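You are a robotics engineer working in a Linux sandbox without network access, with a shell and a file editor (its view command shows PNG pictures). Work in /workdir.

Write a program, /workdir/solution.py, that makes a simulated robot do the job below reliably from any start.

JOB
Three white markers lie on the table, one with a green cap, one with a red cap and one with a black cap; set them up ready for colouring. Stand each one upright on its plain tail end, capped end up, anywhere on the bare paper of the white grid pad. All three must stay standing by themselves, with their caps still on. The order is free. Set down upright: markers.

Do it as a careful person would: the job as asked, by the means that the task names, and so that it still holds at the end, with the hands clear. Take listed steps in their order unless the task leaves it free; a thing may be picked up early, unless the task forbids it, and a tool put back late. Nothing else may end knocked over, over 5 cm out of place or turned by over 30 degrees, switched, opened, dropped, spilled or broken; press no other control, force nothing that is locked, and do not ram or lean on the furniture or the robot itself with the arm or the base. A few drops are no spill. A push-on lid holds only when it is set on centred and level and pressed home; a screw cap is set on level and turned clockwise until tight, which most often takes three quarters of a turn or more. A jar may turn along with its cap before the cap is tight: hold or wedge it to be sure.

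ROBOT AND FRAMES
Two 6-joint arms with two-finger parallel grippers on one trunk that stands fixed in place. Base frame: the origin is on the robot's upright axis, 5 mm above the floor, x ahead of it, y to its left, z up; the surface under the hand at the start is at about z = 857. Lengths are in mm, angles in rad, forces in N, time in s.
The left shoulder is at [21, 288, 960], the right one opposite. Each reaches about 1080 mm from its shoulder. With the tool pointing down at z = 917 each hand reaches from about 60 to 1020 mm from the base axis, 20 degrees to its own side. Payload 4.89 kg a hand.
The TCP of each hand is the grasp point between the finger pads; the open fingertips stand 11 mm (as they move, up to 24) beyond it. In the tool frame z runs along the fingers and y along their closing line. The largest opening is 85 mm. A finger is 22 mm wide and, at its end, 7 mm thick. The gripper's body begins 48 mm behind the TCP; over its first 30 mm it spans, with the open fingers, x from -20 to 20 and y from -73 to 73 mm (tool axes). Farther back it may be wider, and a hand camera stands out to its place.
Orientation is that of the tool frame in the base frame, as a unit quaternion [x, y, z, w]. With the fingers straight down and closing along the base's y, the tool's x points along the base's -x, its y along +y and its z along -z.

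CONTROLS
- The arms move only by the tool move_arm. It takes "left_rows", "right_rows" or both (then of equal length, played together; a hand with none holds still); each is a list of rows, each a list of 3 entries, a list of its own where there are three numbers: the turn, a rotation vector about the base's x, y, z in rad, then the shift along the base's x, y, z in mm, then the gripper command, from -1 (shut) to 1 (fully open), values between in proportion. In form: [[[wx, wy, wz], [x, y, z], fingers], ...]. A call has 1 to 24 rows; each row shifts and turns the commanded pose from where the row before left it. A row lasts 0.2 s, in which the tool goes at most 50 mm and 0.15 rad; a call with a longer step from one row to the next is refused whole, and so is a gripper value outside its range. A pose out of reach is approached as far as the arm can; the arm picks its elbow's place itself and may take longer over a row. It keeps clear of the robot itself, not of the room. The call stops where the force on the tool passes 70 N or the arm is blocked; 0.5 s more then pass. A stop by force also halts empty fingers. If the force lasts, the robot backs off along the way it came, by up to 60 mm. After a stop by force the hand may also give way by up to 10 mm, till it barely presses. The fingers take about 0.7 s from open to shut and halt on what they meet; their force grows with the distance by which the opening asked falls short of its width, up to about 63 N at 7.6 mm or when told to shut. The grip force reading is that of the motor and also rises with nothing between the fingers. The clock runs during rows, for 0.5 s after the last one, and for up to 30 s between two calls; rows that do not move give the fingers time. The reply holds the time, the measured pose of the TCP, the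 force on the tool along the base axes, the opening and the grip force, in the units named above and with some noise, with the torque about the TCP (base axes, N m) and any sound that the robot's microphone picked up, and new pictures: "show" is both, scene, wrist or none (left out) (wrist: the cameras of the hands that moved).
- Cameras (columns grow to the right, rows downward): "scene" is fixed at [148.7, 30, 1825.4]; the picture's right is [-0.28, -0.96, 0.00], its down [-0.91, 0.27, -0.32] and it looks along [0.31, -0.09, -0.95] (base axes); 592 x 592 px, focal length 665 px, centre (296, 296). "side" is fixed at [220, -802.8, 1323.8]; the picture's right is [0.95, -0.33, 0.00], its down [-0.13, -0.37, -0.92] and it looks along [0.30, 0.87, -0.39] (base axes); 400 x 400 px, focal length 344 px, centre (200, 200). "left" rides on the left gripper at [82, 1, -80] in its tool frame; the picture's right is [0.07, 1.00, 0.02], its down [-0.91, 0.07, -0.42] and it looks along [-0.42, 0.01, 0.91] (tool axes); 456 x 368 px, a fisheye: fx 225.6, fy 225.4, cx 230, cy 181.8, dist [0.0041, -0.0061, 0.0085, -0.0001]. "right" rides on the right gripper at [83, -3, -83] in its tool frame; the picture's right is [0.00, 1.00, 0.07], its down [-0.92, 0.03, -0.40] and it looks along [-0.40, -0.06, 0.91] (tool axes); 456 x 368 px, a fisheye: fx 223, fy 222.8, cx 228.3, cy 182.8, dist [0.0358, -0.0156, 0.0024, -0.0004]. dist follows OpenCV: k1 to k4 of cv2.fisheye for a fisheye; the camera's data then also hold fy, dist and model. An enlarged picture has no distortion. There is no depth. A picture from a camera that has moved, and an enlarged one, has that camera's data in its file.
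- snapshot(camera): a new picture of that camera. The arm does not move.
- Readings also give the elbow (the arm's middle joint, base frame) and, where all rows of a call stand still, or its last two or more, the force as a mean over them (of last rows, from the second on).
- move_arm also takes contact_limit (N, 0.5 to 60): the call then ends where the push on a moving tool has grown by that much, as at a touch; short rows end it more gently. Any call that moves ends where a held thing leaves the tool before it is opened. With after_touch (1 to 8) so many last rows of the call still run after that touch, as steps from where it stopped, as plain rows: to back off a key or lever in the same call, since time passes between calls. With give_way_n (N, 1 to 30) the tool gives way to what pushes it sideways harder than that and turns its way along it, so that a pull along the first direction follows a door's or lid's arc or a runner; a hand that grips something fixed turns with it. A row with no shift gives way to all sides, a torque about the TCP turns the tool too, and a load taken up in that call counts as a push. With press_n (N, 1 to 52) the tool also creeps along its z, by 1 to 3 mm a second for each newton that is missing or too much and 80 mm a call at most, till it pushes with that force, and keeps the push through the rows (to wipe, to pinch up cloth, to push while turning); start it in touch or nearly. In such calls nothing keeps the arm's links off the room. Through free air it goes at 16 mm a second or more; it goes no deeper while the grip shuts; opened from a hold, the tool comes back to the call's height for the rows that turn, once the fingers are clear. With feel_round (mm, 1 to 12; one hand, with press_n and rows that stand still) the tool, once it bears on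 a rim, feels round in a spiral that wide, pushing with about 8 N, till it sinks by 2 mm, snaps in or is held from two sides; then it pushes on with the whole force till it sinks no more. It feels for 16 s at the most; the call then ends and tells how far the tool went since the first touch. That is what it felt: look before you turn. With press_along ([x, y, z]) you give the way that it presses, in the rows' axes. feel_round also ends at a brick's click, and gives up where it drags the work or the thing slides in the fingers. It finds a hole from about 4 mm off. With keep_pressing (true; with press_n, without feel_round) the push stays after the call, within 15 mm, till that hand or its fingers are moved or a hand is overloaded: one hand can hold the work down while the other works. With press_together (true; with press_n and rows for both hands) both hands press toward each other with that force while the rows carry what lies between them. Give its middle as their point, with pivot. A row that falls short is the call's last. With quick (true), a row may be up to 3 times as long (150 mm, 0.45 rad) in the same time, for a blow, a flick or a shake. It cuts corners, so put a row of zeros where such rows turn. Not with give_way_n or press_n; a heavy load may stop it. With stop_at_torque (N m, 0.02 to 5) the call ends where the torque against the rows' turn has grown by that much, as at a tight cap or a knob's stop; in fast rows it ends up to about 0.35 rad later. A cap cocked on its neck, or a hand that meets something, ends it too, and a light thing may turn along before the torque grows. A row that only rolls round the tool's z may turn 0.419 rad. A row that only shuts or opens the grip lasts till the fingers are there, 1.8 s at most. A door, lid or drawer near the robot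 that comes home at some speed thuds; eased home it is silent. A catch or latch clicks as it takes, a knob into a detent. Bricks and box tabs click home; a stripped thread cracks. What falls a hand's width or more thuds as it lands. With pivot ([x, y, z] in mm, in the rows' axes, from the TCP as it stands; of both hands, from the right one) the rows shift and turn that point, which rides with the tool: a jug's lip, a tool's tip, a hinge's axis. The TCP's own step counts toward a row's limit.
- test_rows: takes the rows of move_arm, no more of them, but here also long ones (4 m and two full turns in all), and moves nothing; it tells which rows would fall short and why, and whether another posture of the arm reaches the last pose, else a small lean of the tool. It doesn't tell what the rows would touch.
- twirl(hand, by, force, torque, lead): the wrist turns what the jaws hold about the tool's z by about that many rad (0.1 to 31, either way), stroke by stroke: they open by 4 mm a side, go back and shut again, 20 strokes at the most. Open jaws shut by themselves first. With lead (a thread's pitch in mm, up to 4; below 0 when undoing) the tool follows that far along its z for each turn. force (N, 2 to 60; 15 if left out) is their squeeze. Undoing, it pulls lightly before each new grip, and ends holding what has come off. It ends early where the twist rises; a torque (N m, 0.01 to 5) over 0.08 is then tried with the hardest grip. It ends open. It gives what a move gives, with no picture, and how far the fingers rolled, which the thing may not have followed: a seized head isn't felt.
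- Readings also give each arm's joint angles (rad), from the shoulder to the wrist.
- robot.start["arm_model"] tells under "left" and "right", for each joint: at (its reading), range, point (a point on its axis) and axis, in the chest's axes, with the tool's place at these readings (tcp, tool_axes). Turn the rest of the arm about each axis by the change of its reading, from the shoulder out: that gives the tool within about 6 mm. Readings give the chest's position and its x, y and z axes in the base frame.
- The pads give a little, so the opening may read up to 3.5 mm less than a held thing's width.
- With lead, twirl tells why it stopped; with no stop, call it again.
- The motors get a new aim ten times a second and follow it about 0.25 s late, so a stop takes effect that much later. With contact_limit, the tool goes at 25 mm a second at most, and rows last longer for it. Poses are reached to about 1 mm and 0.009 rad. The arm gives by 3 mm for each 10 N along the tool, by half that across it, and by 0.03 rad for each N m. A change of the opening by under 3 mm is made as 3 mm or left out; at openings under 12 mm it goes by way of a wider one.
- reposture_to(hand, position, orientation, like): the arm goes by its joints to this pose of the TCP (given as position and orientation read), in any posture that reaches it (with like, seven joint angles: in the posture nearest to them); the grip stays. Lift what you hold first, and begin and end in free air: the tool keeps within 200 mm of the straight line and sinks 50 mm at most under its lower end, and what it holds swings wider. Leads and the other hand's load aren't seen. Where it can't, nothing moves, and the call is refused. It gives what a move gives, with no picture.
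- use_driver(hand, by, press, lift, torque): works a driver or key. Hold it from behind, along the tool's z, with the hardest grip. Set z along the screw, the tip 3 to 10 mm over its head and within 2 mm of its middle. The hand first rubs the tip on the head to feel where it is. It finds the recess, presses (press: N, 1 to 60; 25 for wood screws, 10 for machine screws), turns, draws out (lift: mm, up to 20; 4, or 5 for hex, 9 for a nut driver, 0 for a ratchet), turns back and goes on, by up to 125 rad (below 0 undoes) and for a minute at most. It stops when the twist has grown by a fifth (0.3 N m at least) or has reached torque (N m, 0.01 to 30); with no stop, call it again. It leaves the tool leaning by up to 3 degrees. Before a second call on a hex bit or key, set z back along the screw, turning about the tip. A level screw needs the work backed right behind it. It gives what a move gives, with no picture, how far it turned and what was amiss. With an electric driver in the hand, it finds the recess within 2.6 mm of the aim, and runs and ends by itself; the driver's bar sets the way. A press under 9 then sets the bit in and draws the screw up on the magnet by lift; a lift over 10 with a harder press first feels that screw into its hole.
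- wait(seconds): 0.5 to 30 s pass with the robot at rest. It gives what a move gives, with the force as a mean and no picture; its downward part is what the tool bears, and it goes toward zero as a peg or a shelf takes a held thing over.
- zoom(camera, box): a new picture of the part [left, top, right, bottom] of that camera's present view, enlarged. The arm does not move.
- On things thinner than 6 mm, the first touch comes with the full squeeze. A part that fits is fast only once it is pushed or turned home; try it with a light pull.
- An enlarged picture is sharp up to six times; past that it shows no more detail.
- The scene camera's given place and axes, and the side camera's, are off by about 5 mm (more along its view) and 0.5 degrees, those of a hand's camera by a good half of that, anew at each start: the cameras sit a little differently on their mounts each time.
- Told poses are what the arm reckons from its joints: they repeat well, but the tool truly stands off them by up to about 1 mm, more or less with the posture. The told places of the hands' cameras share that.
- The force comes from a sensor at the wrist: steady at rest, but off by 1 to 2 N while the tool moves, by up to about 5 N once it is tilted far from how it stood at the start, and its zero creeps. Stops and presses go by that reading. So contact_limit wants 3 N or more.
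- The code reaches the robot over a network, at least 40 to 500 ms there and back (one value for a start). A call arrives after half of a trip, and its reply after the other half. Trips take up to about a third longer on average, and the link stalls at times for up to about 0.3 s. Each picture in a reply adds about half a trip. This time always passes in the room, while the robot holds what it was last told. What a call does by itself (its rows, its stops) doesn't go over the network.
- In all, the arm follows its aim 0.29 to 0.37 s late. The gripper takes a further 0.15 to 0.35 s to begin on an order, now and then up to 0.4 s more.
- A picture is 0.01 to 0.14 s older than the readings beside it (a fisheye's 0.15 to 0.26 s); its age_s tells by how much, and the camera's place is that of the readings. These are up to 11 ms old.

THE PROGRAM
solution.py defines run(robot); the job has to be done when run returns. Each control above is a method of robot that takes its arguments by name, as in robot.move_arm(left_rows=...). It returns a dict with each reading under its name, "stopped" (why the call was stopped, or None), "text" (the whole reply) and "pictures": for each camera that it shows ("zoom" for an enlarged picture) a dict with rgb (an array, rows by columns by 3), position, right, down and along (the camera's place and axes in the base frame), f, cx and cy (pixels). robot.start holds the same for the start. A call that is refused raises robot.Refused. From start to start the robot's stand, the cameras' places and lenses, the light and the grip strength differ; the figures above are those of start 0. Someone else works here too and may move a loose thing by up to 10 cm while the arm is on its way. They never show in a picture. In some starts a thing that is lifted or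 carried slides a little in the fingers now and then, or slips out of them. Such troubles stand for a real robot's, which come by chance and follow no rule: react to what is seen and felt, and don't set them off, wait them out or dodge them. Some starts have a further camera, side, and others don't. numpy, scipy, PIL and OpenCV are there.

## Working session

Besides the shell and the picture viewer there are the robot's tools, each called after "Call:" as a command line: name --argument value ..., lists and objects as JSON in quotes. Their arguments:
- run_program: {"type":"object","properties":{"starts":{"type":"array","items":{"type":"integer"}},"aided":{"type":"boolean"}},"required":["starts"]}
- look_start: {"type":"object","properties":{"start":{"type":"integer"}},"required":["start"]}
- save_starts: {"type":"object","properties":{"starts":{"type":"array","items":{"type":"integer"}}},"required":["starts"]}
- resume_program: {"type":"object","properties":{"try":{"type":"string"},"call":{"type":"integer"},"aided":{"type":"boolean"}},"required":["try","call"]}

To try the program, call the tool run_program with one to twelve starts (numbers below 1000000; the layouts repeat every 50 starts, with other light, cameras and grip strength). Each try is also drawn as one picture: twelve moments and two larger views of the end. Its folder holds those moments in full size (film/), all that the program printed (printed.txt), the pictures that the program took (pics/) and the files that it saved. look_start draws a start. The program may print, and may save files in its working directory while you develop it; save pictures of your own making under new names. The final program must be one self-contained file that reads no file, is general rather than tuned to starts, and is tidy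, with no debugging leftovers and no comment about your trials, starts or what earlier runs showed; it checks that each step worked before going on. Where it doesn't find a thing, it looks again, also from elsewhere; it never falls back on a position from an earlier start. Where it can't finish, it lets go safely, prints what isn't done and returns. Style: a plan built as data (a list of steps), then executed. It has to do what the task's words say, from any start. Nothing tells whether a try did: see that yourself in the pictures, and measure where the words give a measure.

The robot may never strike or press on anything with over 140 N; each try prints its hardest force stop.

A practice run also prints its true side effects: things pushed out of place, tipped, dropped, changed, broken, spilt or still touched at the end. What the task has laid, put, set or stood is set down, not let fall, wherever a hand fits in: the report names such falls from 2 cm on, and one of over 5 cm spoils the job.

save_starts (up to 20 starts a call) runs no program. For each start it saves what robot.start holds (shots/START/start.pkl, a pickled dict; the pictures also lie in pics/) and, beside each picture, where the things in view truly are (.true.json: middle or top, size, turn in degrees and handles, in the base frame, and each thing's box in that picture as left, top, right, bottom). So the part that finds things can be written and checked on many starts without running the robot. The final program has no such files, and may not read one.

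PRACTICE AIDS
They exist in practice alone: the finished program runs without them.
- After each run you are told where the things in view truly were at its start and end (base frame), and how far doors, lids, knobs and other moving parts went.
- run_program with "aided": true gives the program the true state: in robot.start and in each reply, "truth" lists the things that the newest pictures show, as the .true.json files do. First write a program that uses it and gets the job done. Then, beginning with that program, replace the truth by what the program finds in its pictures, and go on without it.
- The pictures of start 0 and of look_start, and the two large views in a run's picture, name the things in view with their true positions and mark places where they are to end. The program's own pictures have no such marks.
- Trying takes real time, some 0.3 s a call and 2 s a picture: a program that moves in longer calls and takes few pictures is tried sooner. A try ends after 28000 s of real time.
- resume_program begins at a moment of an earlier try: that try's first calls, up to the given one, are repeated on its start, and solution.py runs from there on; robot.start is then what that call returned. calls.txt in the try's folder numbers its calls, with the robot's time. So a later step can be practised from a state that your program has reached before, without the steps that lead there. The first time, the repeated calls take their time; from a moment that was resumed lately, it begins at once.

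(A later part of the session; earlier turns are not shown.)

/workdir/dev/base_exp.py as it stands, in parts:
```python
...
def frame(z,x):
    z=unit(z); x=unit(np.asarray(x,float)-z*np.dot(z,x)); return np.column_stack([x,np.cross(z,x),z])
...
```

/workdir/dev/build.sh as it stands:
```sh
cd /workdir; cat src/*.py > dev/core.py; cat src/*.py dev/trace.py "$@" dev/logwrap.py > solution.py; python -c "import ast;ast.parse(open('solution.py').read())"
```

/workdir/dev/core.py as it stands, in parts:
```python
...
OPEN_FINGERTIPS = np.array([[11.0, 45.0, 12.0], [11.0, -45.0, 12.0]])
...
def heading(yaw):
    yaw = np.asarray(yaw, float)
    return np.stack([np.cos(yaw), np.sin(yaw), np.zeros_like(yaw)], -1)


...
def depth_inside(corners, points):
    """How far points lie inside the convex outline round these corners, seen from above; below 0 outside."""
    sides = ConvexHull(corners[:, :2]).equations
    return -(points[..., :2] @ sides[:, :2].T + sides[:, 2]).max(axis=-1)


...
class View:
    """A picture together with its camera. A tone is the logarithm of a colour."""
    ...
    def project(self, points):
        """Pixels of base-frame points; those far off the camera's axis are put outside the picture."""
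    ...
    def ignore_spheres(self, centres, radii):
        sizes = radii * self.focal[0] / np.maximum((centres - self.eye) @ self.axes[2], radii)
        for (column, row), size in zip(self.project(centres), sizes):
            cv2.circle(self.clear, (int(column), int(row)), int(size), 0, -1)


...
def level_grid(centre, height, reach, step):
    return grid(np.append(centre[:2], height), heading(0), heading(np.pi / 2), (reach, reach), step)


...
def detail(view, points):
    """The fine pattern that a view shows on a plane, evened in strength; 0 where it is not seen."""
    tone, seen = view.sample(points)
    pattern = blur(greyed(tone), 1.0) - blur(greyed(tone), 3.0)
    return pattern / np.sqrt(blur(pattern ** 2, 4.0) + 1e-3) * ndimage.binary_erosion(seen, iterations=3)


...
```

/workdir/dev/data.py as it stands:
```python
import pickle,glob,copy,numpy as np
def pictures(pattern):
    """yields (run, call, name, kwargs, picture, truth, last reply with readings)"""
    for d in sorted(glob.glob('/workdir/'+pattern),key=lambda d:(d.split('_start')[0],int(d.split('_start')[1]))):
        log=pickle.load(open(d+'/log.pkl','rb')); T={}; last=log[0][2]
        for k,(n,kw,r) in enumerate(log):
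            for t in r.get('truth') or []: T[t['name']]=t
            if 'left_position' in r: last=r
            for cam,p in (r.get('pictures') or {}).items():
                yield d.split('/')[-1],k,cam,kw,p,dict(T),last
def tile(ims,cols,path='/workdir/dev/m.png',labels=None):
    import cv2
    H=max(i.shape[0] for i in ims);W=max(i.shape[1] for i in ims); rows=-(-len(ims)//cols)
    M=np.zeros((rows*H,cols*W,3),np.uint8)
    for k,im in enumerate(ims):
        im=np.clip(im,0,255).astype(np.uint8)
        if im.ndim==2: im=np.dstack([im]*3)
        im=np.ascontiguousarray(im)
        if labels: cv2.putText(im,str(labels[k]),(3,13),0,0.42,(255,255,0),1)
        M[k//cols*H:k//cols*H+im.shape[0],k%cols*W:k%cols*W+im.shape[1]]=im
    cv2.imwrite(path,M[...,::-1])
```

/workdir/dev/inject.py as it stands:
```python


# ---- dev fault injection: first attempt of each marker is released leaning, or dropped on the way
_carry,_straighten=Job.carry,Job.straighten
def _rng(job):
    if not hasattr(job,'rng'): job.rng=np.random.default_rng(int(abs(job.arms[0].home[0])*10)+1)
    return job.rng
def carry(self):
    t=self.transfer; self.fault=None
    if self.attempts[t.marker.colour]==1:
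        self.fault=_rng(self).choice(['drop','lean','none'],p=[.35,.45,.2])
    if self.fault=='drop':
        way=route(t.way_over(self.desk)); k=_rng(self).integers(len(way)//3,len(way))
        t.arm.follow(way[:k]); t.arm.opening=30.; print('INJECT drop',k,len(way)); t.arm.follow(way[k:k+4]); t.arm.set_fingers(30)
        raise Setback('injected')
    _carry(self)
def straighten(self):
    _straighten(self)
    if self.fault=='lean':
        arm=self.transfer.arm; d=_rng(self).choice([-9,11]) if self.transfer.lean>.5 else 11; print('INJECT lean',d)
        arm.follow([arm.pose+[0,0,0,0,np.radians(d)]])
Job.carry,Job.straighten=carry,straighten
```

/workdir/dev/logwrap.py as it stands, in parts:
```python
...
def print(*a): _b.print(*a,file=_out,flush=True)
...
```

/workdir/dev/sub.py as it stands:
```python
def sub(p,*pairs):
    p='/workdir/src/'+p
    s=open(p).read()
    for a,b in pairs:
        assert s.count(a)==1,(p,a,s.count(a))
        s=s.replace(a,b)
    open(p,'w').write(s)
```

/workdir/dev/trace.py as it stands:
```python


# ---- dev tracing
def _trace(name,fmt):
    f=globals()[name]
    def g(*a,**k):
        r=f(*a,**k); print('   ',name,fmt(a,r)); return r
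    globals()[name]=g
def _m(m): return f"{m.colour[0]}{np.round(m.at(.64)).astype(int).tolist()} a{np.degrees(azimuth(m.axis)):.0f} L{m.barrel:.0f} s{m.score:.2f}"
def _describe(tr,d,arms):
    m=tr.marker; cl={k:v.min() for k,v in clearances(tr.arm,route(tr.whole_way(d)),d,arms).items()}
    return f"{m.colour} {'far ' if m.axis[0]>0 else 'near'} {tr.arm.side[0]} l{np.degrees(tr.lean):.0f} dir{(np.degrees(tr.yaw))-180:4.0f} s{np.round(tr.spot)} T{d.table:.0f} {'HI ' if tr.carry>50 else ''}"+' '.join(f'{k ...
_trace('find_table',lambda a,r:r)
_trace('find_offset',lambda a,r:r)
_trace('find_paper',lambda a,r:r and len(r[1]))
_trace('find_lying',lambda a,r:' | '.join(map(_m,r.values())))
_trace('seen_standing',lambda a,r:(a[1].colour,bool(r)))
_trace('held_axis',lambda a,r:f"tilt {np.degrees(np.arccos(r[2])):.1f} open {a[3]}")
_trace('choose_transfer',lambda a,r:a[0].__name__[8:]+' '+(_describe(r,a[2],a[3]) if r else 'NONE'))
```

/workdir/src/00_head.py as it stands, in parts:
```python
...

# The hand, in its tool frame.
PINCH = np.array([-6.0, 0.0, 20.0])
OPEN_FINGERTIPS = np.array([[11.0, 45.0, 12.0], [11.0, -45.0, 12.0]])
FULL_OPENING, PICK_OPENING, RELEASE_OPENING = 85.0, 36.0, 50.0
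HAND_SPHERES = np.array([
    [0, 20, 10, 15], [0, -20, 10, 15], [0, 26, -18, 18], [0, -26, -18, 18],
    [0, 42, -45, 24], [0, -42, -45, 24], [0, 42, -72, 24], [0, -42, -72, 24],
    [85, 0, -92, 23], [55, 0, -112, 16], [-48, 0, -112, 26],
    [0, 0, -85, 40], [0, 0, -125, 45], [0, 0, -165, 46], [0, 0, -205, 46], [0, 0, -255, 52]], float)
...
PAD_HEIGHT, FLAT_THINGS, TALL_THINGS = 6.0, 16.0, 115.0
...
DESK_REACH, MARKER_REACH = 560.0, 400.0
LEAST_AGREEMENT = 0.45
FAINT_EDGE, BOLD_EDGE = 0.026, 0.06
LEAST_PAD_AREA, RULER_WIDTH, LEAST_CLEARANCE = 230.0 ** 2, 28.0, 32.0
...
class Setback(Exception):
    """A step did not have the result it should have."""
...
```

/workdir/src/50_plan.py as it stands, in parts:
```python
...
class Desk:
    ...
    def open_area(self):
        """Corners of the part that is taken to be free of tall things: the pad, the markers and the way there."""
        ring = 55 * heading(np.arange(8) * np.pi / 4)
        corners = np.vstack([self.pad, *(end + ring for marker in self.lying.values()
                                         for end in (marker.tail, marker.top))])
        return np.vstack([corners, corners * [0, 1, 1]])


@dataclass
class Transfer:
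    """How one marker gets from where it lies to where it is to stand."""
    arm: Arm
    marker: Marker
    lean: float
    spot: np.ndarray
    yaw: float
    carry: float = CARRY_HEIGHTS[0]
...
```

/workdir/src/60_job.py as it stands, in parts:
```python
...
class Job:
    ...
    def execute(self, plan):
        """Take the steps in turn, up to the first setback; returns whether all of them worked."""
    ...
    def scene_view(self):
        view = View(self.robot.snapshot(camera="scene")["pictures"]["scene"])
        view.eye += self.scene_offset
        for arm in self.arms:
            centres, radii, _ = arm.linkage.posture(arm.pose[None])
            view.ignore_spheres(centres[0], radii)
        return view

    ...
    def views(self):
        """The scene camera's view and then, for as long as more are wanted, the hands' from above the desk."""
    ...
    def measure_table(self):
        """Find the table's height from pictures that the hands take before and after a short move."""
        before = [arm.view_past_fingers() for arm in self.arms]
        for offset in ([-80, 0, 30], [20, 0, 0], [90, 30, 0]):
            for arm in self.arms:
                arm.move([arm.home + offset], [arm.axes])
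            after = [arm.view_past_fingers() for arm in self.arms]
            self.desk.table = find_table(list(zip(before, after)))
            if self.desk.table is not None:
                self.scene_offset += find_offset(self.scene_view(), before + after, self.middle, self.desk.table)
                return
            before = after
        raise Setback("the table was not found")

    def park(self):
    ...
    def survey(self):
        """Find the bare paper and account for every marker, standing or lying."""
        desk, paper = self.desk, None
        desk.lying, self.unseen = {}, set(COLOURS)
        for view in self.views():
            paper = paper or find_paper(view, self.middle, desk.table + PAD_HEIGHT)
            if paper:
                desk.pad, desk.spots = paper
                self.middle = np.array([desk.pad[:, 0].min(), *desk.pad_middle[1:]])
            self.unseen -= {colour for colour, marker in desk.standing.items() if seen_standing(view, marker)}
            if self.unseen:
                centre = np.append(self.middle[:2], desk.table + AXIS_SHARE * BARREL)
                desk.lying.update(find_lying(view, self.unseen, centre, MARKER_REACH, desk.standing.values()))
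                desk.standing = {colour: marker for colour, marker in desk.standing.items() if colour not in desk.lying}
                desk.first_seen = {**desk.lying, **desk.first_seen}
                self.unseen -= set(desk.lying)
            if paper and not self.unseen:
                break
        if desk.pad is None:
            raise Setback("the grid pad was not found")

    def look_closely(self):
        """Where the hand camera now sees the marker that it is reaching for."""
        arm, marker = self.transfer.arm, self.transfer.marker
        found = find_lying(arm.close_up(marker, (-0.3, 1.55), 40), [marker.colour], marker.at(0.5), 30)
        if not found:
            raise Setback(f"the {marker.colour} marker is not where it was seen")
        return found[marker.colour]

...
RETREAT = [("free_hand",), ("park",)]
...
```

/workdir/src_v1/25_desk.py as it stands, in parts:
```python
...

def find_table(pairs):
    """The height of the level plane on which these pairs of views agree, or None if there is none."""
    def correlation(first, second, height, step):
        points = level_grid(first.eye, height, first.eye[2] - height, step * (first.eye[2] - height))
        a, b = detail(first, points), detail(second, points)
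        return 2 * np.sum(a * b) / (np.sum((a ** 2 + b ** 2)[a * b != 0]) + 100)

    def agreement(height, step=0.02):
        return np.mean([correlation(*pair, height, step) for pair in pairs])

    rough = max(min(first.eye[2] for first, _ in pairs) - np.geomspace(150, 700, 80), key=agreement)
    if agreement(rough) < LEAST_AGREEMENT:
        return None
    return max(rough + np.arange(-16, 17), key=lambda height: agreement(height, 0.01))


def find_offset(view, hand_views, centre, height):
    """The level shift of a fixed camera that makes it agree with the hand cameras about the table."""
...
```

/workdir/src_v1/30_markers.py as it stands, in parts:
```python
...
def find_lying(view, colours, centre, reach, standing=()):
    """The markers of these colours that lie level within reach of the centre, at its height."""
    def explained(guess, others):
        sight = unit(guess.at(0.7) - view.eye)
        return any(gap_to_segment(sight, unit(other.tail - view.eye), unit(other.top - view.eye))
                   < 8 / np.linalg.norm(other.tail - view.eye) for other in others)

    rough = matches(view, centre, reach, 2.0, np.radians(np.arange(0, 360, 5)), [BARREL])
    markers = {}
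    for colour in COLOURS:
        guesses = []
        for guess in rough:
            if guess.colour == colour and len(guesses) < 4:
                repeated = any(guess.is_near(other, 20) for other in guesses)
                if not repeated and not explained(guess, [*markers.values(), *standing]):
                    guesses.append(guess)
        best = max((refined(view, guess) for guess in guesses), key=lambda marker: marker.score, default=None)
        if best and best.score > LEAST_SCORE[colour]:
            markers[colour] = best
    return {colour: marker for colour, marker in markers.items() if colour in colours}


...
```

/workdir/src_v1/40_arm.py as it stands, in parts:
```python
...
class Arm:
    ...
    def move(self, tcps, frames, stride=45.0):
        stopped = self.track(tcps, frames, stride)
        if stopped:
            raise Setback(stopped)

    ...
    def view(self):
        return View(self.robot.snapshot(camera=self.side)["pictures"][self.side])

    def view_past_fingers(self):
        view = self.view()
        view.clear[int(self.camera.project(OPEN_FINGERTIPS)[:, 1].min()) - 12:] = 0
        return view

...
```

```bash
cd /workdir/dev && cat > t5.py <<'E'
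import sys,glob,pickle
from core import *
from data import tile
def correlation(first, second, height, step=0.02):
    points = level_grid(first.eye, height, first.eye[2] - height, step * (first.eye[2] - height))
    a, b = detail(first, points), detail(second, points)
    return 2 * np.sum(a * b) / (np.sum((a ** 2 + b ** 2)[a * b != 0]) + 100)
for d in sorted(glob.glob('/workdir/'+sys.argv[1])):
    log=pickle.load(open(d+'/log.pkl','rb')); T={t['name']:t for t in log[0][2]['truth']}
    g=T['green marker']; table=g['centre'][2]-g['size'][0]/2
    V={'left':[],'right':[]}; I={'left':[],'right':[]}; last=log[0][2]
    for n,kw,r in log[1:]:
        if 'left_position' in r: last=r
        if n=='snapshot' and 'measure_table' in kw['_stack'] and kw['camera']!='scene':
            s=kw['camera']; v=View(r['pictures'][s]); R=Rotation.from_quat(last[s+'_orientation']).as_matrix()
            v.clear[int(v.project(last[s+'_position']+OPEN_FINGERTIPS@R.T)[:,1].min())-12:]=0
            V[s].append(v); I[s].append(r['pictures'][s]['rgb']*(0.5+0.5*v.clear[...,None]))
    out=[]
    for k in range(len(V['left'])-1):
        H=min(V[s][k].eye[2] for s in V)-np.geomspace(150,700,80)
        C=np.array([[correlation(V[s][k],V[s][k+1],h) for s in V] for h in H]); c=C.mean(1); b=c.argmax()
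        out.append(f"{H[b]-table:.0f}:{C[b,0]:.2f}/{C[b,1]:.2f} other {c[np.abs(H-table)>60].max():.2f}")
    print(d[14:],int(log[0][2]['left_position'][0]-T['grid paper pad']['centre'][0]),' | '.join(out))
tile([cv2.resize(i,None,fx=.7,fy=.7) for s in I for i in I[s]],len(I['left']))
E
python t5.py 'runs/01[01]*'; python t5.py 'runs/012_start1216'
```

```text
010_start1012 -14 7:0.92/0.94 other 0.62
010_start1063 -86 -2:0.92/0.88 other 0.45
010_start1114 46 9:0.90/0.89 other 0.50
010_start6555 -300 2:0.26/0.75 other 0.17
010_start706 28 5:0.93/0.93 other 0.72
010_start757 -178 5:0.88/0.79 other 0.56
010_start808 59 -3:0.91/0.90 other 0.61
010_start859 -7 -2:0.90/0.91 other 0.60
010_start910 -71 4:0.90/0.90 other 0.46
010_start961 -191 3:0.86/0.72 other 0.40
011_start1165 -21 1:0.90/0.90 other 0.43
011_start1216 -342 -33:0.38/0.35 other 0.30 | -36:0.41/0.41 other 0.31 | -3:0.66/0.54 other 0.36
011_start1267 -172 6:0.67/0.92 other 0.37
011_start1318 -103 -2:0.93/0.83 other 0.62
011_start1369 -143 3:0.92/0.92 other 0.60
011_start1420 -97 2:0.89/0.90 other 0.47
011_start1471 -136 -0:0.94/0.91 other 0.58
011_start1522 -285 -1:0.50/0.49 other 0.30
012_start1216 -342 -33:0.39/0.35 other 0.30 | -36:0.41/0.41 other 0.31 | -4:0.65/0.54 other 0.37
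```

View /workdir/dev/m.png

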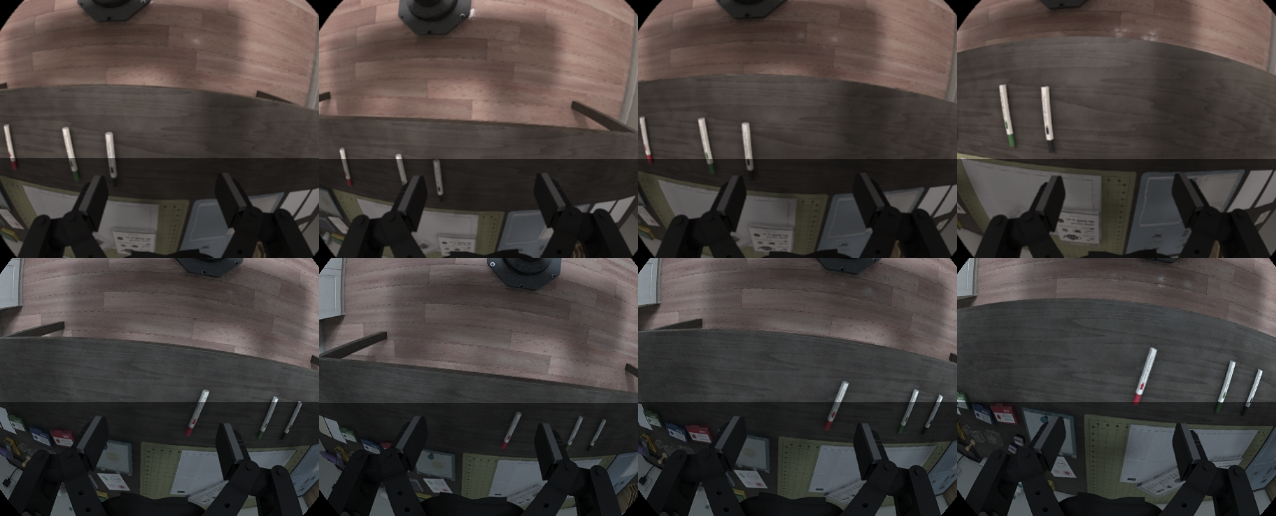

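```bash
cd /workdir/dev && cat > t6.py <<'E'
import sys,glob,pickle,os
from core import *
from data import tile
from multiprocessing import Pool
OPEN=np.array([[0,47,3,15],[0,-47,3,15],[0,52,-18,19],[0,-52,-18,19],[0,55,-40,24],[0,-55,-40,24],[0,0,-80,40]],float)
def load(d):
    log=pickle.load(open(d+'/log.pkl','rb')); T={t['name']:t for t in log[0][2]['truth']}
    g=T['green marker']; table=g['centre'][2]-g['size'][0]/2
    V={'left':[],'right':[]}; last=log[0][2]
    for n,kw,r in log[1:]:
        if 'left_position' in r: last=r
        if n=='snapshot' and 'measure_table' in kw['_stack'] and kw['camera']!='scene':
            s=kw['camera']; V[s].append((r['pictures'][s],np.array(last[s+'_position']),Rotation.from_quat(last[s+'_orientation']).as_matrix()))
    return d[14:],table,int(log[0][2]['left_position'][0]-T['grid paper pad']['centre'][0]),V
if not os.path.exists('tab.pkl'):
    pickle.dump([load(d) for d in sorted(glob.glob('/workdir/runs/00[7-9]*')+glob.glob('/workdir/runs/01[01]*'))],open('tab.pkl','wb'))
D=pickle.load(open('tab.pkl','rb'))
def mk(p,tcp,R,mode):
    v=View(p)
    if mode==0: v.clear[int(v.project(tcp+OPEN_FINGERTIPS@R.T)[:,1].min())-12:]=0
    else: v.ignore_spheres(tcp+OPEN[:,:3]@R.T,OPEN[:,3])
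    return v
def correlation(first, second, height, fwd, step=0.02):
    depth=first.eye[2]-height
    points = level_grid(first.eye+[fwd*depth,0,0], height, depth, step * depth)
    a, b = detail(first, points), detail(second, points)
    return 2 * np.sum(a * b) / (np.sum((a ** 2 + b ** 2)[a * b != 0]) + 100)
def one(e):
    name,table,dx,V=e; out=[]
    for mode,fwd in ((0,0),(0,.5),(1,.5),(1,.8)):
        P=[(mk(*V[s][0],mode),mk(*V[s][1],mode)) for s in V]
        H=min(p[0].eye[2] for p in P)-np.geomspace(150,700,80)
        c=np.array([np.mean([correlation(*p,h,fwd) for p in P]) for h in H]); b=c.argmax()
        f=max(H[b]+np.arange(-16,17,2),key=lambda h:np.mean([correlation(*p,h,fwd,.01) for p in P]))
        out.append(f"{f-table:4.0f} {c[b]:.2f} o{c[np.abs(H-table)>80].max():.2f}")
    return dx,f"{name:14s} {dx:4d} "+' | '.join(out)
if __name__=='__main__':
    cv2.setNumThreads(1)
    R=sorted(Pool(8).map(one,D))
    for r in R[:14]+R[14::3]: print(r[1])
    e=[e for e in D if '1216' in e[0]][0]
    tile([x[0]['rgb']*(0.4+0.9*mk(*x,1).clear[...,None]) for s in e[3] for x in e[3][s][:1]],2)
E
nproc; time python t6.py
```

```text
2
011_start1216  -342  -27 0.36 o0.25 |  -27 0.37 o0.25 |  -13 0.56 o0.42 |  -13 0.68 o0.53
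009_start6555  -300    0 0.50 o0.08 |    2 0.54 o0.07 |    4 0.72 o0.30 |    2 0.86 o0.45
010_start6555  -300    0 0.50 o0.08 |    2 0.54 o0.07 |    4 0.72 o0.30 |    2 0.86 o0.45
007_start27    -297   -1 0.60 o0.39 |   -1 0.61 o0.39 |   -1 0.78 o0.55 |   -1 0.91 o0.67
011_start1522  -285   -1 0.50 o0.24 |   -1 0.49 o0.23 |   -1 0.72 o0.43 |   -1 0.90 o0.58
008_start34    -222   -0 0.79 o0.27 |    1 0.79 o0.27 |    1 0.85 o0.36 |    3 0.87 o0.41
010_start961   -191    1 0.79 o0.27 |    1 0.79 o0.27 |    3 0.86 o0.48 |    3 0.89 o0.51
008_start35    -183    8 0.87 o0.32 |    8 0.87 o0.32 |    8 0.91 o0.39 |    8 0.93 o0.46
008_start30    -180   -4 0.88 o0.40 |   -4 0.89 o0.39 |   -4 0.92 o0.53 |   -4 0.86 o0.54
010_start757   -178    5 0.83 o0.47 |    5 0.84 o0.48 |    5 0.90 o0.59 |    7 0.95 o0.65
011_start1267  -172    4 0.79 o0.31 |    4 0.80 o0.31 |    6 0.89 o0.46 |    6 0.90 o0.51
008_start33    -161   -7 0.86 o0.47 |   -7 0.86 o0.47 |   -7 0.91 o0.63 |   -5 0.86 o0.63
011_start1369  -143    3 0.92 o0.49 |    3 0.93 o0.49 |    5 0.94 o0.56 |    5 0.95 o0.60
011_start1471  -136    2 0.92 o0.45 |    2 0.93 o0.45 |    2 0.94 o0.55 |    2 0.96 o0.61
008_start39    -124    2 0.89 o0.51 |    2 0.89 o0.51 |    4 0.91 o0.58 |    4 0.94 o0.62
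011_start1318  -103    2 0.88 o0.54 |    2 0.89 o0.54 |    2 0.93 o0.65 |    3 0.94 o0.69
009_start28     -96    1 0.91 o0.54 |    1 0.92 o0.55 |    3 0.94 o0.67 |    3 0.95 o0.71
010_start910    -71    2 0.90 o0.37 |    2 0.91 o0.37 |    2 0.91 o0.47 |    0 0.94 o0.54
009_start1050   -56    0 0.92 o0.60 |    0 0.92 o0.60 |    2 0.94 o0.67 |    2 0.94 o0.70
011_start1165   -21    3 0.90 o0.34 |    3 0.91 o0.34 |    4 0.92 o0.46 |    4 0.92 o0.55
007_start26      23    3 0.93 o0.54 |    3 0.93 o0.54 |    5 0.94 o0.54 |    5 0.91 o0.55
009_start38      35    9 0.88 o0.52 |    9 0.89 o0.51 |    9 0.92 o0.51 |   12 0.92 o0.56
008_start32      67   12 0.90 o0.44 |   12 0.92 o0.46 |   12 0.93 o0.49 |   12 0.92 o0.48
real	0m59.282s
user	1m54.905s
sys	0m1.202s
```

View /workdir/dev/m.png

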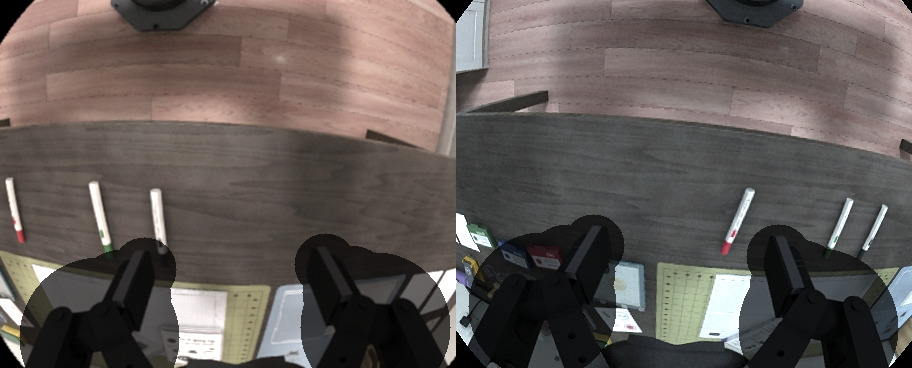

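```bash
cd /workdir/dev && python - <<'E'
from sub import sub
sub('00_head.py',
('''OPEN_FINGERTIPS = np.array([[11.0, 45.0, 12.0], [11.0, -45.0, 12.0]])
FULL_OPENING, PICK_OPENING, RELEASE_OPENING = 85.0, 36.0, 50.0
''','''FULL_OPENING, PICK_OPENING, RELEASE_OPENING = 85.0, 36.0, 50.0
OPEN_FINGER_SPHERES = np.array([
    [0, 47, 3, 15], [0, -47, 3, 15], [0, 52, -18, 19], [0, -52, -18, 19],
    [0, 55, -40, 24], [0, -55, -40, 24], [15, 0, -55, 14]], float)
'''),
('''LEAST_AGREEMENT = 0.45
''','''GOOD_AGREEMENT, LEAST_AGREEMENT = 0.8, 0.5
'''),
('''# The hand, in its tool frame.''','''# The hand, in its tool frame; a sphere is [x, y, z, radius].'''))
sub('25_desk.py',
('''def find_table(pairs):
    """The height of the level plane on which these pairs of views agree, or None if there is none."""
    def correlation(first, second, height, step):
        points = level_grid(first.eye, height, first.eye[2] - height, step * (first.eye[2] - height))
''','''def find_table(pairs):
    """The height of the level plane ahead on which these pairs of views agree best, and how well they do."""
    def correlation(first, second, height, step):
        depth = first.eye[2] - height
        points = level_grid(first.eye + 0.9 * depth * heading(0), height, depth, step * depth)
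'''),
('''    if agreement(rough) < LEAST_AGREEMENT:
        return None
    return max(rough + np.arange(-16, 17), key=lambda height: agreement(height, 0.01))
''','''    return max(rough + np.arange(-16, 17), key=lambda height: agreement(height, 0.01)), agreement(rough)
'''))
sub('40_arm.py',
('''        view.clear[int(self.camera.project(OPEN_FINGERTIPS)[:, 1].min()) - 12:] = 0
''','''        view.ignore_spheres(self.tcp + OPEN_FINGER_SPHERES[:, :3] @ self.axes.T, OPEN_FINGER_SPHERES[:, 3])
'''))
sub('60_job.py',
('''            self.desk.table = find_table(list(zip(before, after)))
            if self.desk.table is not None:
                self.scene_offset += find_offset(self.scene_view(), before + after, self.middle, self.desk.table)
                return
            before = after
        raise Setback("the table was not found")
''','''            height, agreement = find_table(list(zip(views[-2:], after)))
            views += after
            if agreement > GOOD_AGREEMENT:
                break
        if agreement < LEAST_AGREEMENT:
            raise Setback("the table was not found")
        self.desk.table = height
        self.scene_offset += find_offset(self.scene_view(), views, self.middle, height)
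'''),
('''        before = [arm.view_past_fingers()''','''        views = [arm.view_past_fingers()'''),
('''            for arm in self.arms:
                arm.move([arm.home + offset]''','''            for arm in self.arms:
                arm.opening = FULL_OPENING
                arm.move([arm.home + offset]'''),
('''                desk.lying.update(find_lying(view, self.unseen, centre, MARKER_REACH, desk.standing.values()))
                desk.standing = {colour: marker for colour, marker in desk.standing.items() if colour not in desk.lying}
                desk.first_seen = {**desk.lying, **desk.first_seen}
                self.unseen -= set(desk.lying)
''','''                for marker in find_lying(view, self.unseen, centre, MARKER_REACH, desk.standing.values()):
                    desk.note_lying(marker, view.eye)
                self.unseen -= set(desk.lying)
'''),
('''        return found[marker.colour]''','''        return found[0]'''))
sub('30_markers.py',
('''    return {colour: marker for colour, marker in markers.items() if colour in colours}''','''    return [marker for marker in markers if marker.colour in colours]'''),
('''    markers = {}
''','''    markers = []
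'''),
('''[*markers.values(), *standing]''','''[*markers, *standing]'''),
('''            markers[colour] = best''','''            markers.append(best)'''))
sub('50_plan.py',
('''        return np.vstack([corners, corners * [0, 1, 1]])
''','''        return np.vstack([corners, corners * [0, 1, 1]])

    def note_lying(self, marker, eye):
        """Record a marker that was found at the table's height; on the pad it lies nearer to the camera."""
        if self.pad is not None and depth_inside(self.pad, marker.middle) > 0:
            sight = eye - marker.middle
            marker = replace(marker, tail=marker.tail + sight / sight[2] * PAD_HEIGHT)
        self.standing.pop(marker.colour, None)
        self.first_seen.setdefault(marker.colour, marker)
        self.lying[marker.colour] = marker
'''))
s=open('trace.py').read()
s=s.replace("map(_m,r.values())","map(_m,r)").replace("_trace('find_table',lambda a,r:r)","_trace('find_table',lambda a,r:np.round(r,2))")
open('trace.py','w').write(s)
E
grep -n "RETREAT" ../src/60_job.py; sed -n '/def park/,/def survey/p' ../src/60_job.py; sh build.sh dev/inject.py
```

```text
231:RETREAT = [("free_hand",), ("park",)]
253:    job.execute(RETREAT)
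    def park(self):
        for arm in self.arms:
            goal = self.high_pose(arm, arm.linkage.base[0] + 400, arm.linkage.base[1])
            if np.linalg.norm(goal - arm.pose) > 1:
                arm.opening = PICK_OPENING
                arm.follow(overhead_way(arm, goal, self.desk))

    def survey(self):
```

```bash
cd /workdir/dev && python - <<'E'
from sub import sub
sub('60_job.py',
('''    job.execute(RETREAT)
''','''        if not ready:
            job.execute(RETREAT)
'''))
E
sh build.sh dev/inject.py; cat res.py
```

```text
"""summary of runs: program's own messages, and the last truth of the markers (aided runs)"""
import sys,pickle,glob,re,numpy as np
for d in sorted(glob.glob('/workdir/'+sys.argv[1]),key=lambda d:(d.split('_start')[0],int(d.split('_start')[1]))):
    out=open(d+'/out.txt').read().splitlines()
    msgs=[re.sub(r'Setback in step carry: stopped in row (\d+).*left the tool.*',r'slip\1',l)[:90] for l in out if not l.startswith('   ') and not l.startswith('cpu')]
    tilts=[l.split()[2] for l in out if 'held_axis' in l]
    print(d[14:],'|',' ; '.join(msgs).replace('All three markers stand on the pad.','OK'),'| tilts',*tilts)
```

Call:
run_program --starts '[1216,1577,1634,1655]' --aided true

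```text
start 1216: the program ran to its end; ended at 551 s after 241 calls; force stops 0; side effects: none; picture: runs/013_start1216/film.png
truly, at the start (base frame, mm): green marker middle [679.0, 68.0, 741.0], turned 91.0 degrees; grid paper pad middle [936.0, 44.0, 738.0], turned -94.0 degrees; red marker middle [666.0, -126.0, 741.0], turned 80.0 degrees; black marker middle [692.0, 160.0, 741.0], turned 91.0 degrees; black marker cap middle [745.0, 158.0, 741.0], turned 94.0 degrees; green marker cap middle [733.0, 66.0, 741.0], turned 94.0 degrees; red marker cap middle [718.0, -137.0, 741.0], turned 83.0 degrees; garden stamp case middle [921.0, 415.0, 740.0], turned -93.0 degrees; stamp positioner lid middle [844.0, -366.0, 745.0], turned to -0.0 degrees (shut 0.0, open 174.0); round greeting stamp middle [849.0, -352.0, 742.0], turned 86.0 degrees; stamp positioner middle [852.0, -366.0, 740.0], turned -94.0 degrees; garden stamp case spine middle [925.0, 486.0, 738.0], turned to 90.0 degrees (shut 0.0, open 90.0)
truly, at the end (base frame, mm): green marker middle [908.0, 80.0, 747.0], turned 112.0 degrees; grid paper pad middle [936.0, 44.0, 738.0], turned -94.0 degrees; red marker middle [876.0, 204.0, 802.0], turned 106.0 degrees; black marker middle [862.0, -48.0, 802.0], turned 1.0 degrees
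truly, parts that move: stamp positioner lid turns from 0 (shut) to 174 (open) degrees: -0 at the start, -0 to -0 on the way, -0 at the end; garden stamp case spine turns from 0 (shut) to 90 (open) degrees: 90 at the start, 90 to 90 on the way, 90 at the end; tea stamp case spine turns from 0 (shut) to 90 (open) degrees: -0 at the start, -0 to -0 on the way, -0 at the end; tea stamp case sleeve turns from 0 (shut) to 5 (open) degrees: -0 at the start, -0 to -0 on the way, -0 at the end; tea stamp case lid turns from 0 (shut) to 90 (open) degrees: -0 at the start, -0 to -0 on the way, -0 at the end; garden stamp case sleeve turns from 0 (shut) to 5 (open) degrees: -0 at the start, -0 to -0 on the way, -0 at the end; month stamp case spine turns from 0 (shut) to 90 (open) degrees: -0 at the start, -0 to -0 on the way, -0 at the end; month stamp case sleeve turns from 0 (shut) to 5 (open) degrees: 0 at the start, 0 to 0 on the way, 0 at the end

start 1577: the program ran to its end; ended at 159 s after 78 calls; force stops 0; side effects: none; picture: runs/013_start1577/film.png
truly, at the start (base frame, mm): green marker middle [574.0, 19.0, 853.0], turned 88.0 degrees; grid paper pad middle [861.0, 59.0, 850.0], turned -84.0 degrees; red marker middle [576.0, 151.0, 853.0], turned -96.0 degrees; black marker middle [592.0, -177.0, 853.0], turned -95.0 degrees; red marker cap middle [515.0, 162.0, 853.0], turned -93.0 degrees; black marker cap middle [531.0, -168.0, 853.0], turned -92.0 degrees; stamp positioner lid middle [839.0, -423.0, 858.0], turned to -0.0 degrees (shut 0.0, open 174.0); round greeting stamp middle [842.0, -406.0, 853.0], turned 96.0 degrees; stamp positioner middle [848.0, -422.0, 851.0], turned -84.0 degrees; green marker cap middle [635.0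, 13.0, 853.0], turned 91.0 degrees; red ink pad lid middle [812.0, -599.0, 862.0], turned to -0.0 degrees (shut 0.0, open 118.0); red ink pad middle [813.0, -599.0, 853.0], turned -69.0 degrees; black ink cube lid middle [941.0, -552.0, 864.0], turned -70.0 degrees; garden stamp case middle [772.0, 474.0, 851.0], turned -83.0 degrees; black ink cube middle [941.0, -552.0, 855.0], turned -70.0 degrees
truly, at the end (base frame, mm): green marker middle [772.0, 17.0, 923.0], turned 0.0 degrees; grid paper pad middle [861.0, 59.0, 850.0], turned -84.0 degrees; red marker middle [755.0, 188.0, 923.0], turned 45.0 degrees; black marker middle [775.0, -147.0, 923.0], turned -46.0 degrees; red marker cap middle [755.0, 188.0, 984.0], turned 45.0 degrees; garden stamp case middle [772.0, 474.0, 851.0], turned -83.0 degrees; garden stamp case spine middle [761.0, 555.0, 849.0], turned to 90.0 degrees (shut 0.0, open 90.0); black marker cap middle [775.0, -147.0, 984.0], turned -46.0 degrees
truly, parts that move: stamp positioner lid turns from 0 (shut) to 174 (open) degrees: -0 at the start, -0 to -0 on the way, -0 at the end; red ink pad lid turns from 0 (shut) to 118 (open) degrees: -0 at the start, -0 to -0 on the way, -0 at the end; garden stamp case spine turns from 0 (shut) to 90 (open) degrees: 90 at the start, 90 to 90 on the way, 90 at the end; month stamp case spine turns from 0 (shut) to 90 (open) degrees: -0 at the start, -0 to -0 on the way, -0 at the end; tea stamp case lid turns from 0 (shut) to 90 (open) degrees: -0 at the start, -0 to -0 on the way, -0 at the end; tea stamp case sleeve turns from 0 (shut) to 5 (open) degrees: -0 at the start, -0 to -0 on the way, -0 at the end; month stamp case sleeve turns from 0 (shut) to 5 (open) degrees: 0 at the start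, 0 to 0 on the way, 0 at the end; month stamp case lid turns from 0 (shut) to 90 (open) degrees: -0 at the start, -0 to -0 on the way, -0 at the end

start 1634: the program ran to its end; ended at 283 s after 122 calls; force stops 0; side effects: none; picture: runs/013_start1634/film.png
truly, at the start (base frame, mm): green marker middle [451.0, -46.0, 886.0], turned 108.0 degrees; grid paper pad middle [738.0, 23.0, 883.0], turned -85.0 degrees; red marker middle [468.0, -164.0, 886.0], turned 91.0 degrees; black marker middle [437.0, 146.0, 886.0], turned 103.0 degrees; black marker cap middle [497.0, 157.0, 886.0], turned 106.0 degrees; tumbler middle [538.0, -393.0, 932.0], turned 175.0 degrees; red marker cap middle [529.0, -167.0, 886.0], turned 94.0 degrees; green marker cap middle [511.0, -30.0, 886.0], turned 111.0 degrees; tea stamp case sleeve middle [809.0, 183.0, 901.0], turned to -0.0 degrees (shut 0.0, open 5.0); tea stamp case lid middle [809.0, 178.0, 899.0], turned to -0.0 degrees (shut 0.0, open 90.0); tea stamp case middle [809.0, 182.0, 890.0], turned -85.0 degrees; tea stamp case spine middle [803.0, 255.0, 894.0], turned to -0.0 degrees (shut 0.0, open 90.0); round greeting stamp middle [712.0, -441.0, 887.0], turned 95.0 degrees; stamp positioner lid middle [709.0, -457.0, 891.0], turned to -0.0 degrees (shut 0.0, open 174.0); garden stamp case middle [655.0, 439.0, 885.0], turned -84.0 degrees; stamp positioner middle [717.0, -456.0, 885.0], turned -85.0 degrees
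truly, at the end (base frame, mm): green marker middle [640.0, 33.0, 956.0], turned -60.0 degrees; grid paper pad middle [738.0, 23.0, 883.0], turned -85.0 degrees; red marker middle [749.0, -118.0, 956.0], turned 151.0 degrees; black marker middle [621.0, 200.0, 956.0], turned 30.0 degrees; tumbler middle [538.0, -393.0, 932.0], turned 175.0 degrees; black marker cap middle [621.0, 200.0, 1018.0], turned 30.0 degrees; garden stamp case middle [655.0, 439.0, 885.0], turned -84.0 degrees; garden stamp case spine middle [646.0, 521.0, 882.0], turned to 90.0 degrees (shut 0.0, open 90.0); stamp positioner lid middle [709.0, -457.0, 891.0], turned to -0.0 degrees (shut 0.0, open 174.0); round greeting stamp middle [712.0, -441.0, 887.0], turned 95.0 degrees; garden stamp case sleeve middle [637.0, 601.0, 882.0], turned to -0.0 degrees (shut 0.0, open 5.0); garden stamp case lid middle [637.0, 606.0, 884.0], turned to 90.0 degrees (shut 0.0, open 90.0); stamp positioner middle [717.0, -456.0, 885.0], turned -85.0 degrees; red ink pad lid middle [692.0, -630.0, 895.0], turned to -0.0 degrees (shut 0.0, open 118.0); red ink pad middle [693.0, -630.0, 886.0], turned -93.0 degrees; desk mat middle [774.0, 532.0, 880.0], turned -85.0 degrees
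truly, parts that move: tea stamp case sleeve turns from 0 (shut) to 5 (open) degrees: -0 at the start, -0 to -0 on the way, -0 at the end; tea stamp case lid turns from 0 (shut) to 90 (open) degrees: -0 at the start, -0 to -0 on the way, -0 at the end; tea stamp case spine turns from 0 (shut) to 90 (open) degrees: -0 at the start, -0 to -0 on the way, -0 at the end; stamp positioner lid turns from 0 (shut) to 174 (open) degrees: -0 at the start, -0 to -0 on the way, -0 at the end; garden stamp case spine turns from 0 (shut) to 90 (open) degrees: 90 at the start, 90 to 90 on the way, 90 at the end; garden stamp case sleeve turns from 0 (shut) to 5 (open) degrees: -0 at the start, -0 to -0 on the way, -0 at the end; garden stamp case lid turns from 0 (shut) to 90 (open) degrees: 90 at the start, 90 to 90 on the way, 90 at the end; red ink pad lid turns from 0 (shut) to 118 (open) degrees: -0 at the start, -0 to -0 on the way, -0 at the end

start 1655: the program ran to its end; ended at 225 s after 99 calls; force stops 0; side effects: none; picture: runs/013_start1655/film.png
truly, at the start (base frame, mm): green marker middle [613.0, -147.0, 763.0], turned 108.0 degrees; grid paper pad middle [838.0, 19.0, 760.0], turned -84.0 degrees; red marker middle [590.0, -45.0, 763.0], turned 81.0 degrees; black marker middle [589.0, 100.0, 763.0], turned 106.0 degrees; black marker cap middle [641.0, 112.0, 763.0], turned 109.0 degrees; tumbler middle [597.0, -278.0, 802.0], turned 139.0 degrees; stamp positioner lid middle [818.0, -398.0, 767.0], turned to -0.0 degrees (shut 0.0, open 174.0); round greeting stamp middle [820.0, -383.0, 763.0], turned 96.0 degrees; stamp positioner middle [825.0, -397.0, 762.0], turned -84.0 degrees; garden stamp case middle [761.0, 379.0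, 762.0], turned -83.0 degrees; red marker cap middle [642.0, -56.0, 763.0], turned 85.0 degrees; red ink pad lid middle [793.0, -548.0, 771.0], turned to -0.0 degrees (shut 0.0, open 118.0); green marker cap middle [664.0, -134.0, 763.0], turned 111.0 degrees; red ink pad middle [794.0, -548.0, 763.0], turned -82.0 degrees; garden stamp case spine middle [752.0, 450.0, 760.0], turned to 90.0 degrees (shut 0.0, open 90.0); tea stamp case spine middle [891.0, 221.0, 769.0], turned to -0.0 degrees (shut 0.0, open 90.0)
truly, at the end (base frame, mm): green marker middle [868.0, -129.0, 824.0], turned 169.0 degrees; grid paper pad middle [838.0, 19.0, 760.0], turned -84.0 degrees; red marker middle [762.0, -9.0, 824.0], turned -15.0 degrees; black marker middle [735.0, 161.0, 824.0], turned 30.0 degrees; tumbler middle [597.0, -278.0, 802.0], turned 139.0 degrees; black marker cap middle [735.0, 161.0, 877.0], turned 30.0 degrees; garden stamp case spine middle [752.0, 450.0, 760.0], turned to 90.0 degrees (shut 0.0, open 90.0); garden stamp case lid middle [743.0, 524.0, 761.0], turned to 90.0 degrees (shut 0.0, open 90.0); garden stamp case sleeve middle [744.0, 519.0, 759.0], turned to -0.0 degrees (shut 0.0, open 5.0); garden stamp case middle [761.0, 379.0, 762.0], turned -83.0 degrees
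truly, parts that move: stamp positioner lid turns from 0 (shut) to 174 (open) degrees: -0 at the start, -0 to -0 on the way, -0 at the end; red ink pad lid turns from 0 (shut) to 118 (open) degrees: -0 at the start, -0 to -0 on the way, -0 at the end; garden stamp case spine turns from 0 (shut) to 90 (open) degrees: 90 at the start, 90 to 90 on the way, 90 at the end; tea stamp case spine turns from 0 (shut) to 90 (open) degrees: -0 at the start, -0 to -0 on the way, -0 at the end; garden stamp case lid turns from 0 (shut) to 90 (open) degrees: 90 at the start, 90 to 90 on the way, 90 at the end; garden stamp case sleeve turns from 0 (shut) to 5 (open) degrees: -0 at the start, -0 to -0 on the way, -0 at the end; month stamp case spine turns from 0 (shut) to 90 (open) degrees: -0 at the start, -0 to -0 on the way, -0 at the end; tea stamp case sleeve turns from 0 (shut) to 5 (open) degrees: -0 at the start, -0 to -0 on the way, -0 at the end
```

```bash
cd /workdir && python dev/res.py 'runs/013*' | cut -c1-900; grep -h find_table runs/013*/out.txt; grep -A3 "fetch green" runs/013_start1216/out.txt | cut -c1-150| head -20; grep -E "NONE|fetch|find_lying g" runs/013_start1216/out.txt | head -12 | cut -c1-100; python dev/r1.py 2>/dev/null; grep -c fetch runs/013*/out.txt
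```

```text
013_start1216 | INJECT lean 11 ; Setback in step let_go: the green marker is not seen standing ; Setback in step pick_up: the green marker is not where it was seen ; Setback in step pick_up: the green marker is not where it was seen ; Setback in step pick_up: the green marker is not where it was seen ; INJECT drop 9 21 ; Setback in step carry: injected ; INJECT drop 17 22 ; Setback in step carry: injected ; Setback in step pick_up: the green marker is not where it was seen ; Setback in step pick_up: the green marker is not where it was seen ; Setback in step pick_up: the green marker is not where it was seen ; Setback in step pick_up: the green marker is not where it was seen ; Setback in step pick_up: the green marker is not where it was seen ; Setback in step pick_up: the green marker is not where it was seen ; Not done: the green marker is not standing | tilts 1.1 1.0 3.1 0.3
013_start1577 | OK | tilts 0.9 1.5 1.8
013_start1634 | INJECT lean -9 ; Setback in step let_go: the green marker is not seen standing ; INJECT lean -9 ; Setback in step let_go: the red marker is not seen standing ; OK | tilts 1.7 0.7 0.6 0.3 2.6 0.7
013_start1655 | INJECT drop 19 20 ; Setback in step carry: injected ; INJECT lean -9 ; Setback in step let_go: the green marker is not seen standing ; OK | tilts 38.7 19.3 2.0 0.8 1.1
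    find_table [7.2168e+02 6.6000e-01]
    find_table [7.2278e+02 5.4000e-01]
    find_table [732.12   0.74]
    find_table [844.44   0.92]
    find_table [882.14   0.89]
    find_table [764.86   0.86]
    choose_transfer fetch green far  l l-30 dir  -3 s[687.  70. 739.] T734 cl15
    find_lying g[918, 82, 747] a19 L105 s1.53
    find_lying 
Setback in step pick_up: the green marker is not where it was seen
--
    choose_transfer fetch green far  l l-30 dir  -3 s[687.  70. 739.] T734 cl15
    find_lying g[918, 82, 747] a19 L105 s1.55
    find_lying 
Setback in step pick_up: the green marker is not where it was seen
--
    choose_transfer fetch green far  l l-30 dir  -3 s[687.  70. 739.] T734 cl15
    find_lying g[918, 82, 747] a19 L105 s1.52
    find_lying 
Setback in step pick_up: the green marker is not where it was seen
--
    choose_transfer fetch green far  l l-30 dir  -3 s[687.  70. 739.] T732 cl17
    find_lying g[919, 82, 745] a19 L108 s1.59
    find_lying 
Setback in step pick_up: the green marker is not where it was seen
--
    find_lying g[687, 70, 739] a-3 L102 s2.41 | r[673, -125, 739] a-13 L102 s2.63 | b[700, 163, 739]
    find_lying g[685, 66, 739] a-2 L102 s2.51
    find_lying g[684, 66, 739] a-2 L105 s2.55
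    find_lying g[917, 84, 741] a17 L102 s1.98 | r[673, -125, 741] a-13 L102 s2.62 | b[700, 162, 741]
    choose_transfer stand NONE
    choose_transfer fetch green far  l l-30 dir  -3 s[687.  70. 739.] T734 cl15
    find_lying g[918, 82, 747] a19 L105 s1.53
    find_lying g[917, 84, 741] a17 L102 s1.97 | r[674, -124, 741] a-13 L102 s2.63 | b[700, 162, 741]
    choose_transfer stand NONE
    choose_transfer fetch green far  l l-30 dir  -3 s[687.  70. 739.] T734 cl15
    find_lying g[918, 82, 747] a19 L105 s1.55
    find_lying g[917, 84, 741] a17 L102 s1.97 | r[673, -125, 741] a-13 L102 s2.62 | b[700, 163, 741]
runs/013_start1216/out.txt:11
runs/013_start1577/out.txt:0
runs/013_start1634/out.txt:0
runs/013_start1655/out.txt:0
```

```bash
cd /workdir/dev && python - <<'E'
from data import *
import cv2
ims=[];lab=[]
for run,k,cam,kw,p,T,last in pictures('runs/013_start1216'):
    if cam=='zoom' and 'look_closely' in kw['_stack']: ims.append(p['rgb']); lab.append(k)
ims=[cv2.resize(i,None,fx=400/max(i.shape),fy=400/max(i.shape)) for i in ims[1:4]]
tile(ims,3,labels=lab[1:4])
E
```

```text
(no output)
```

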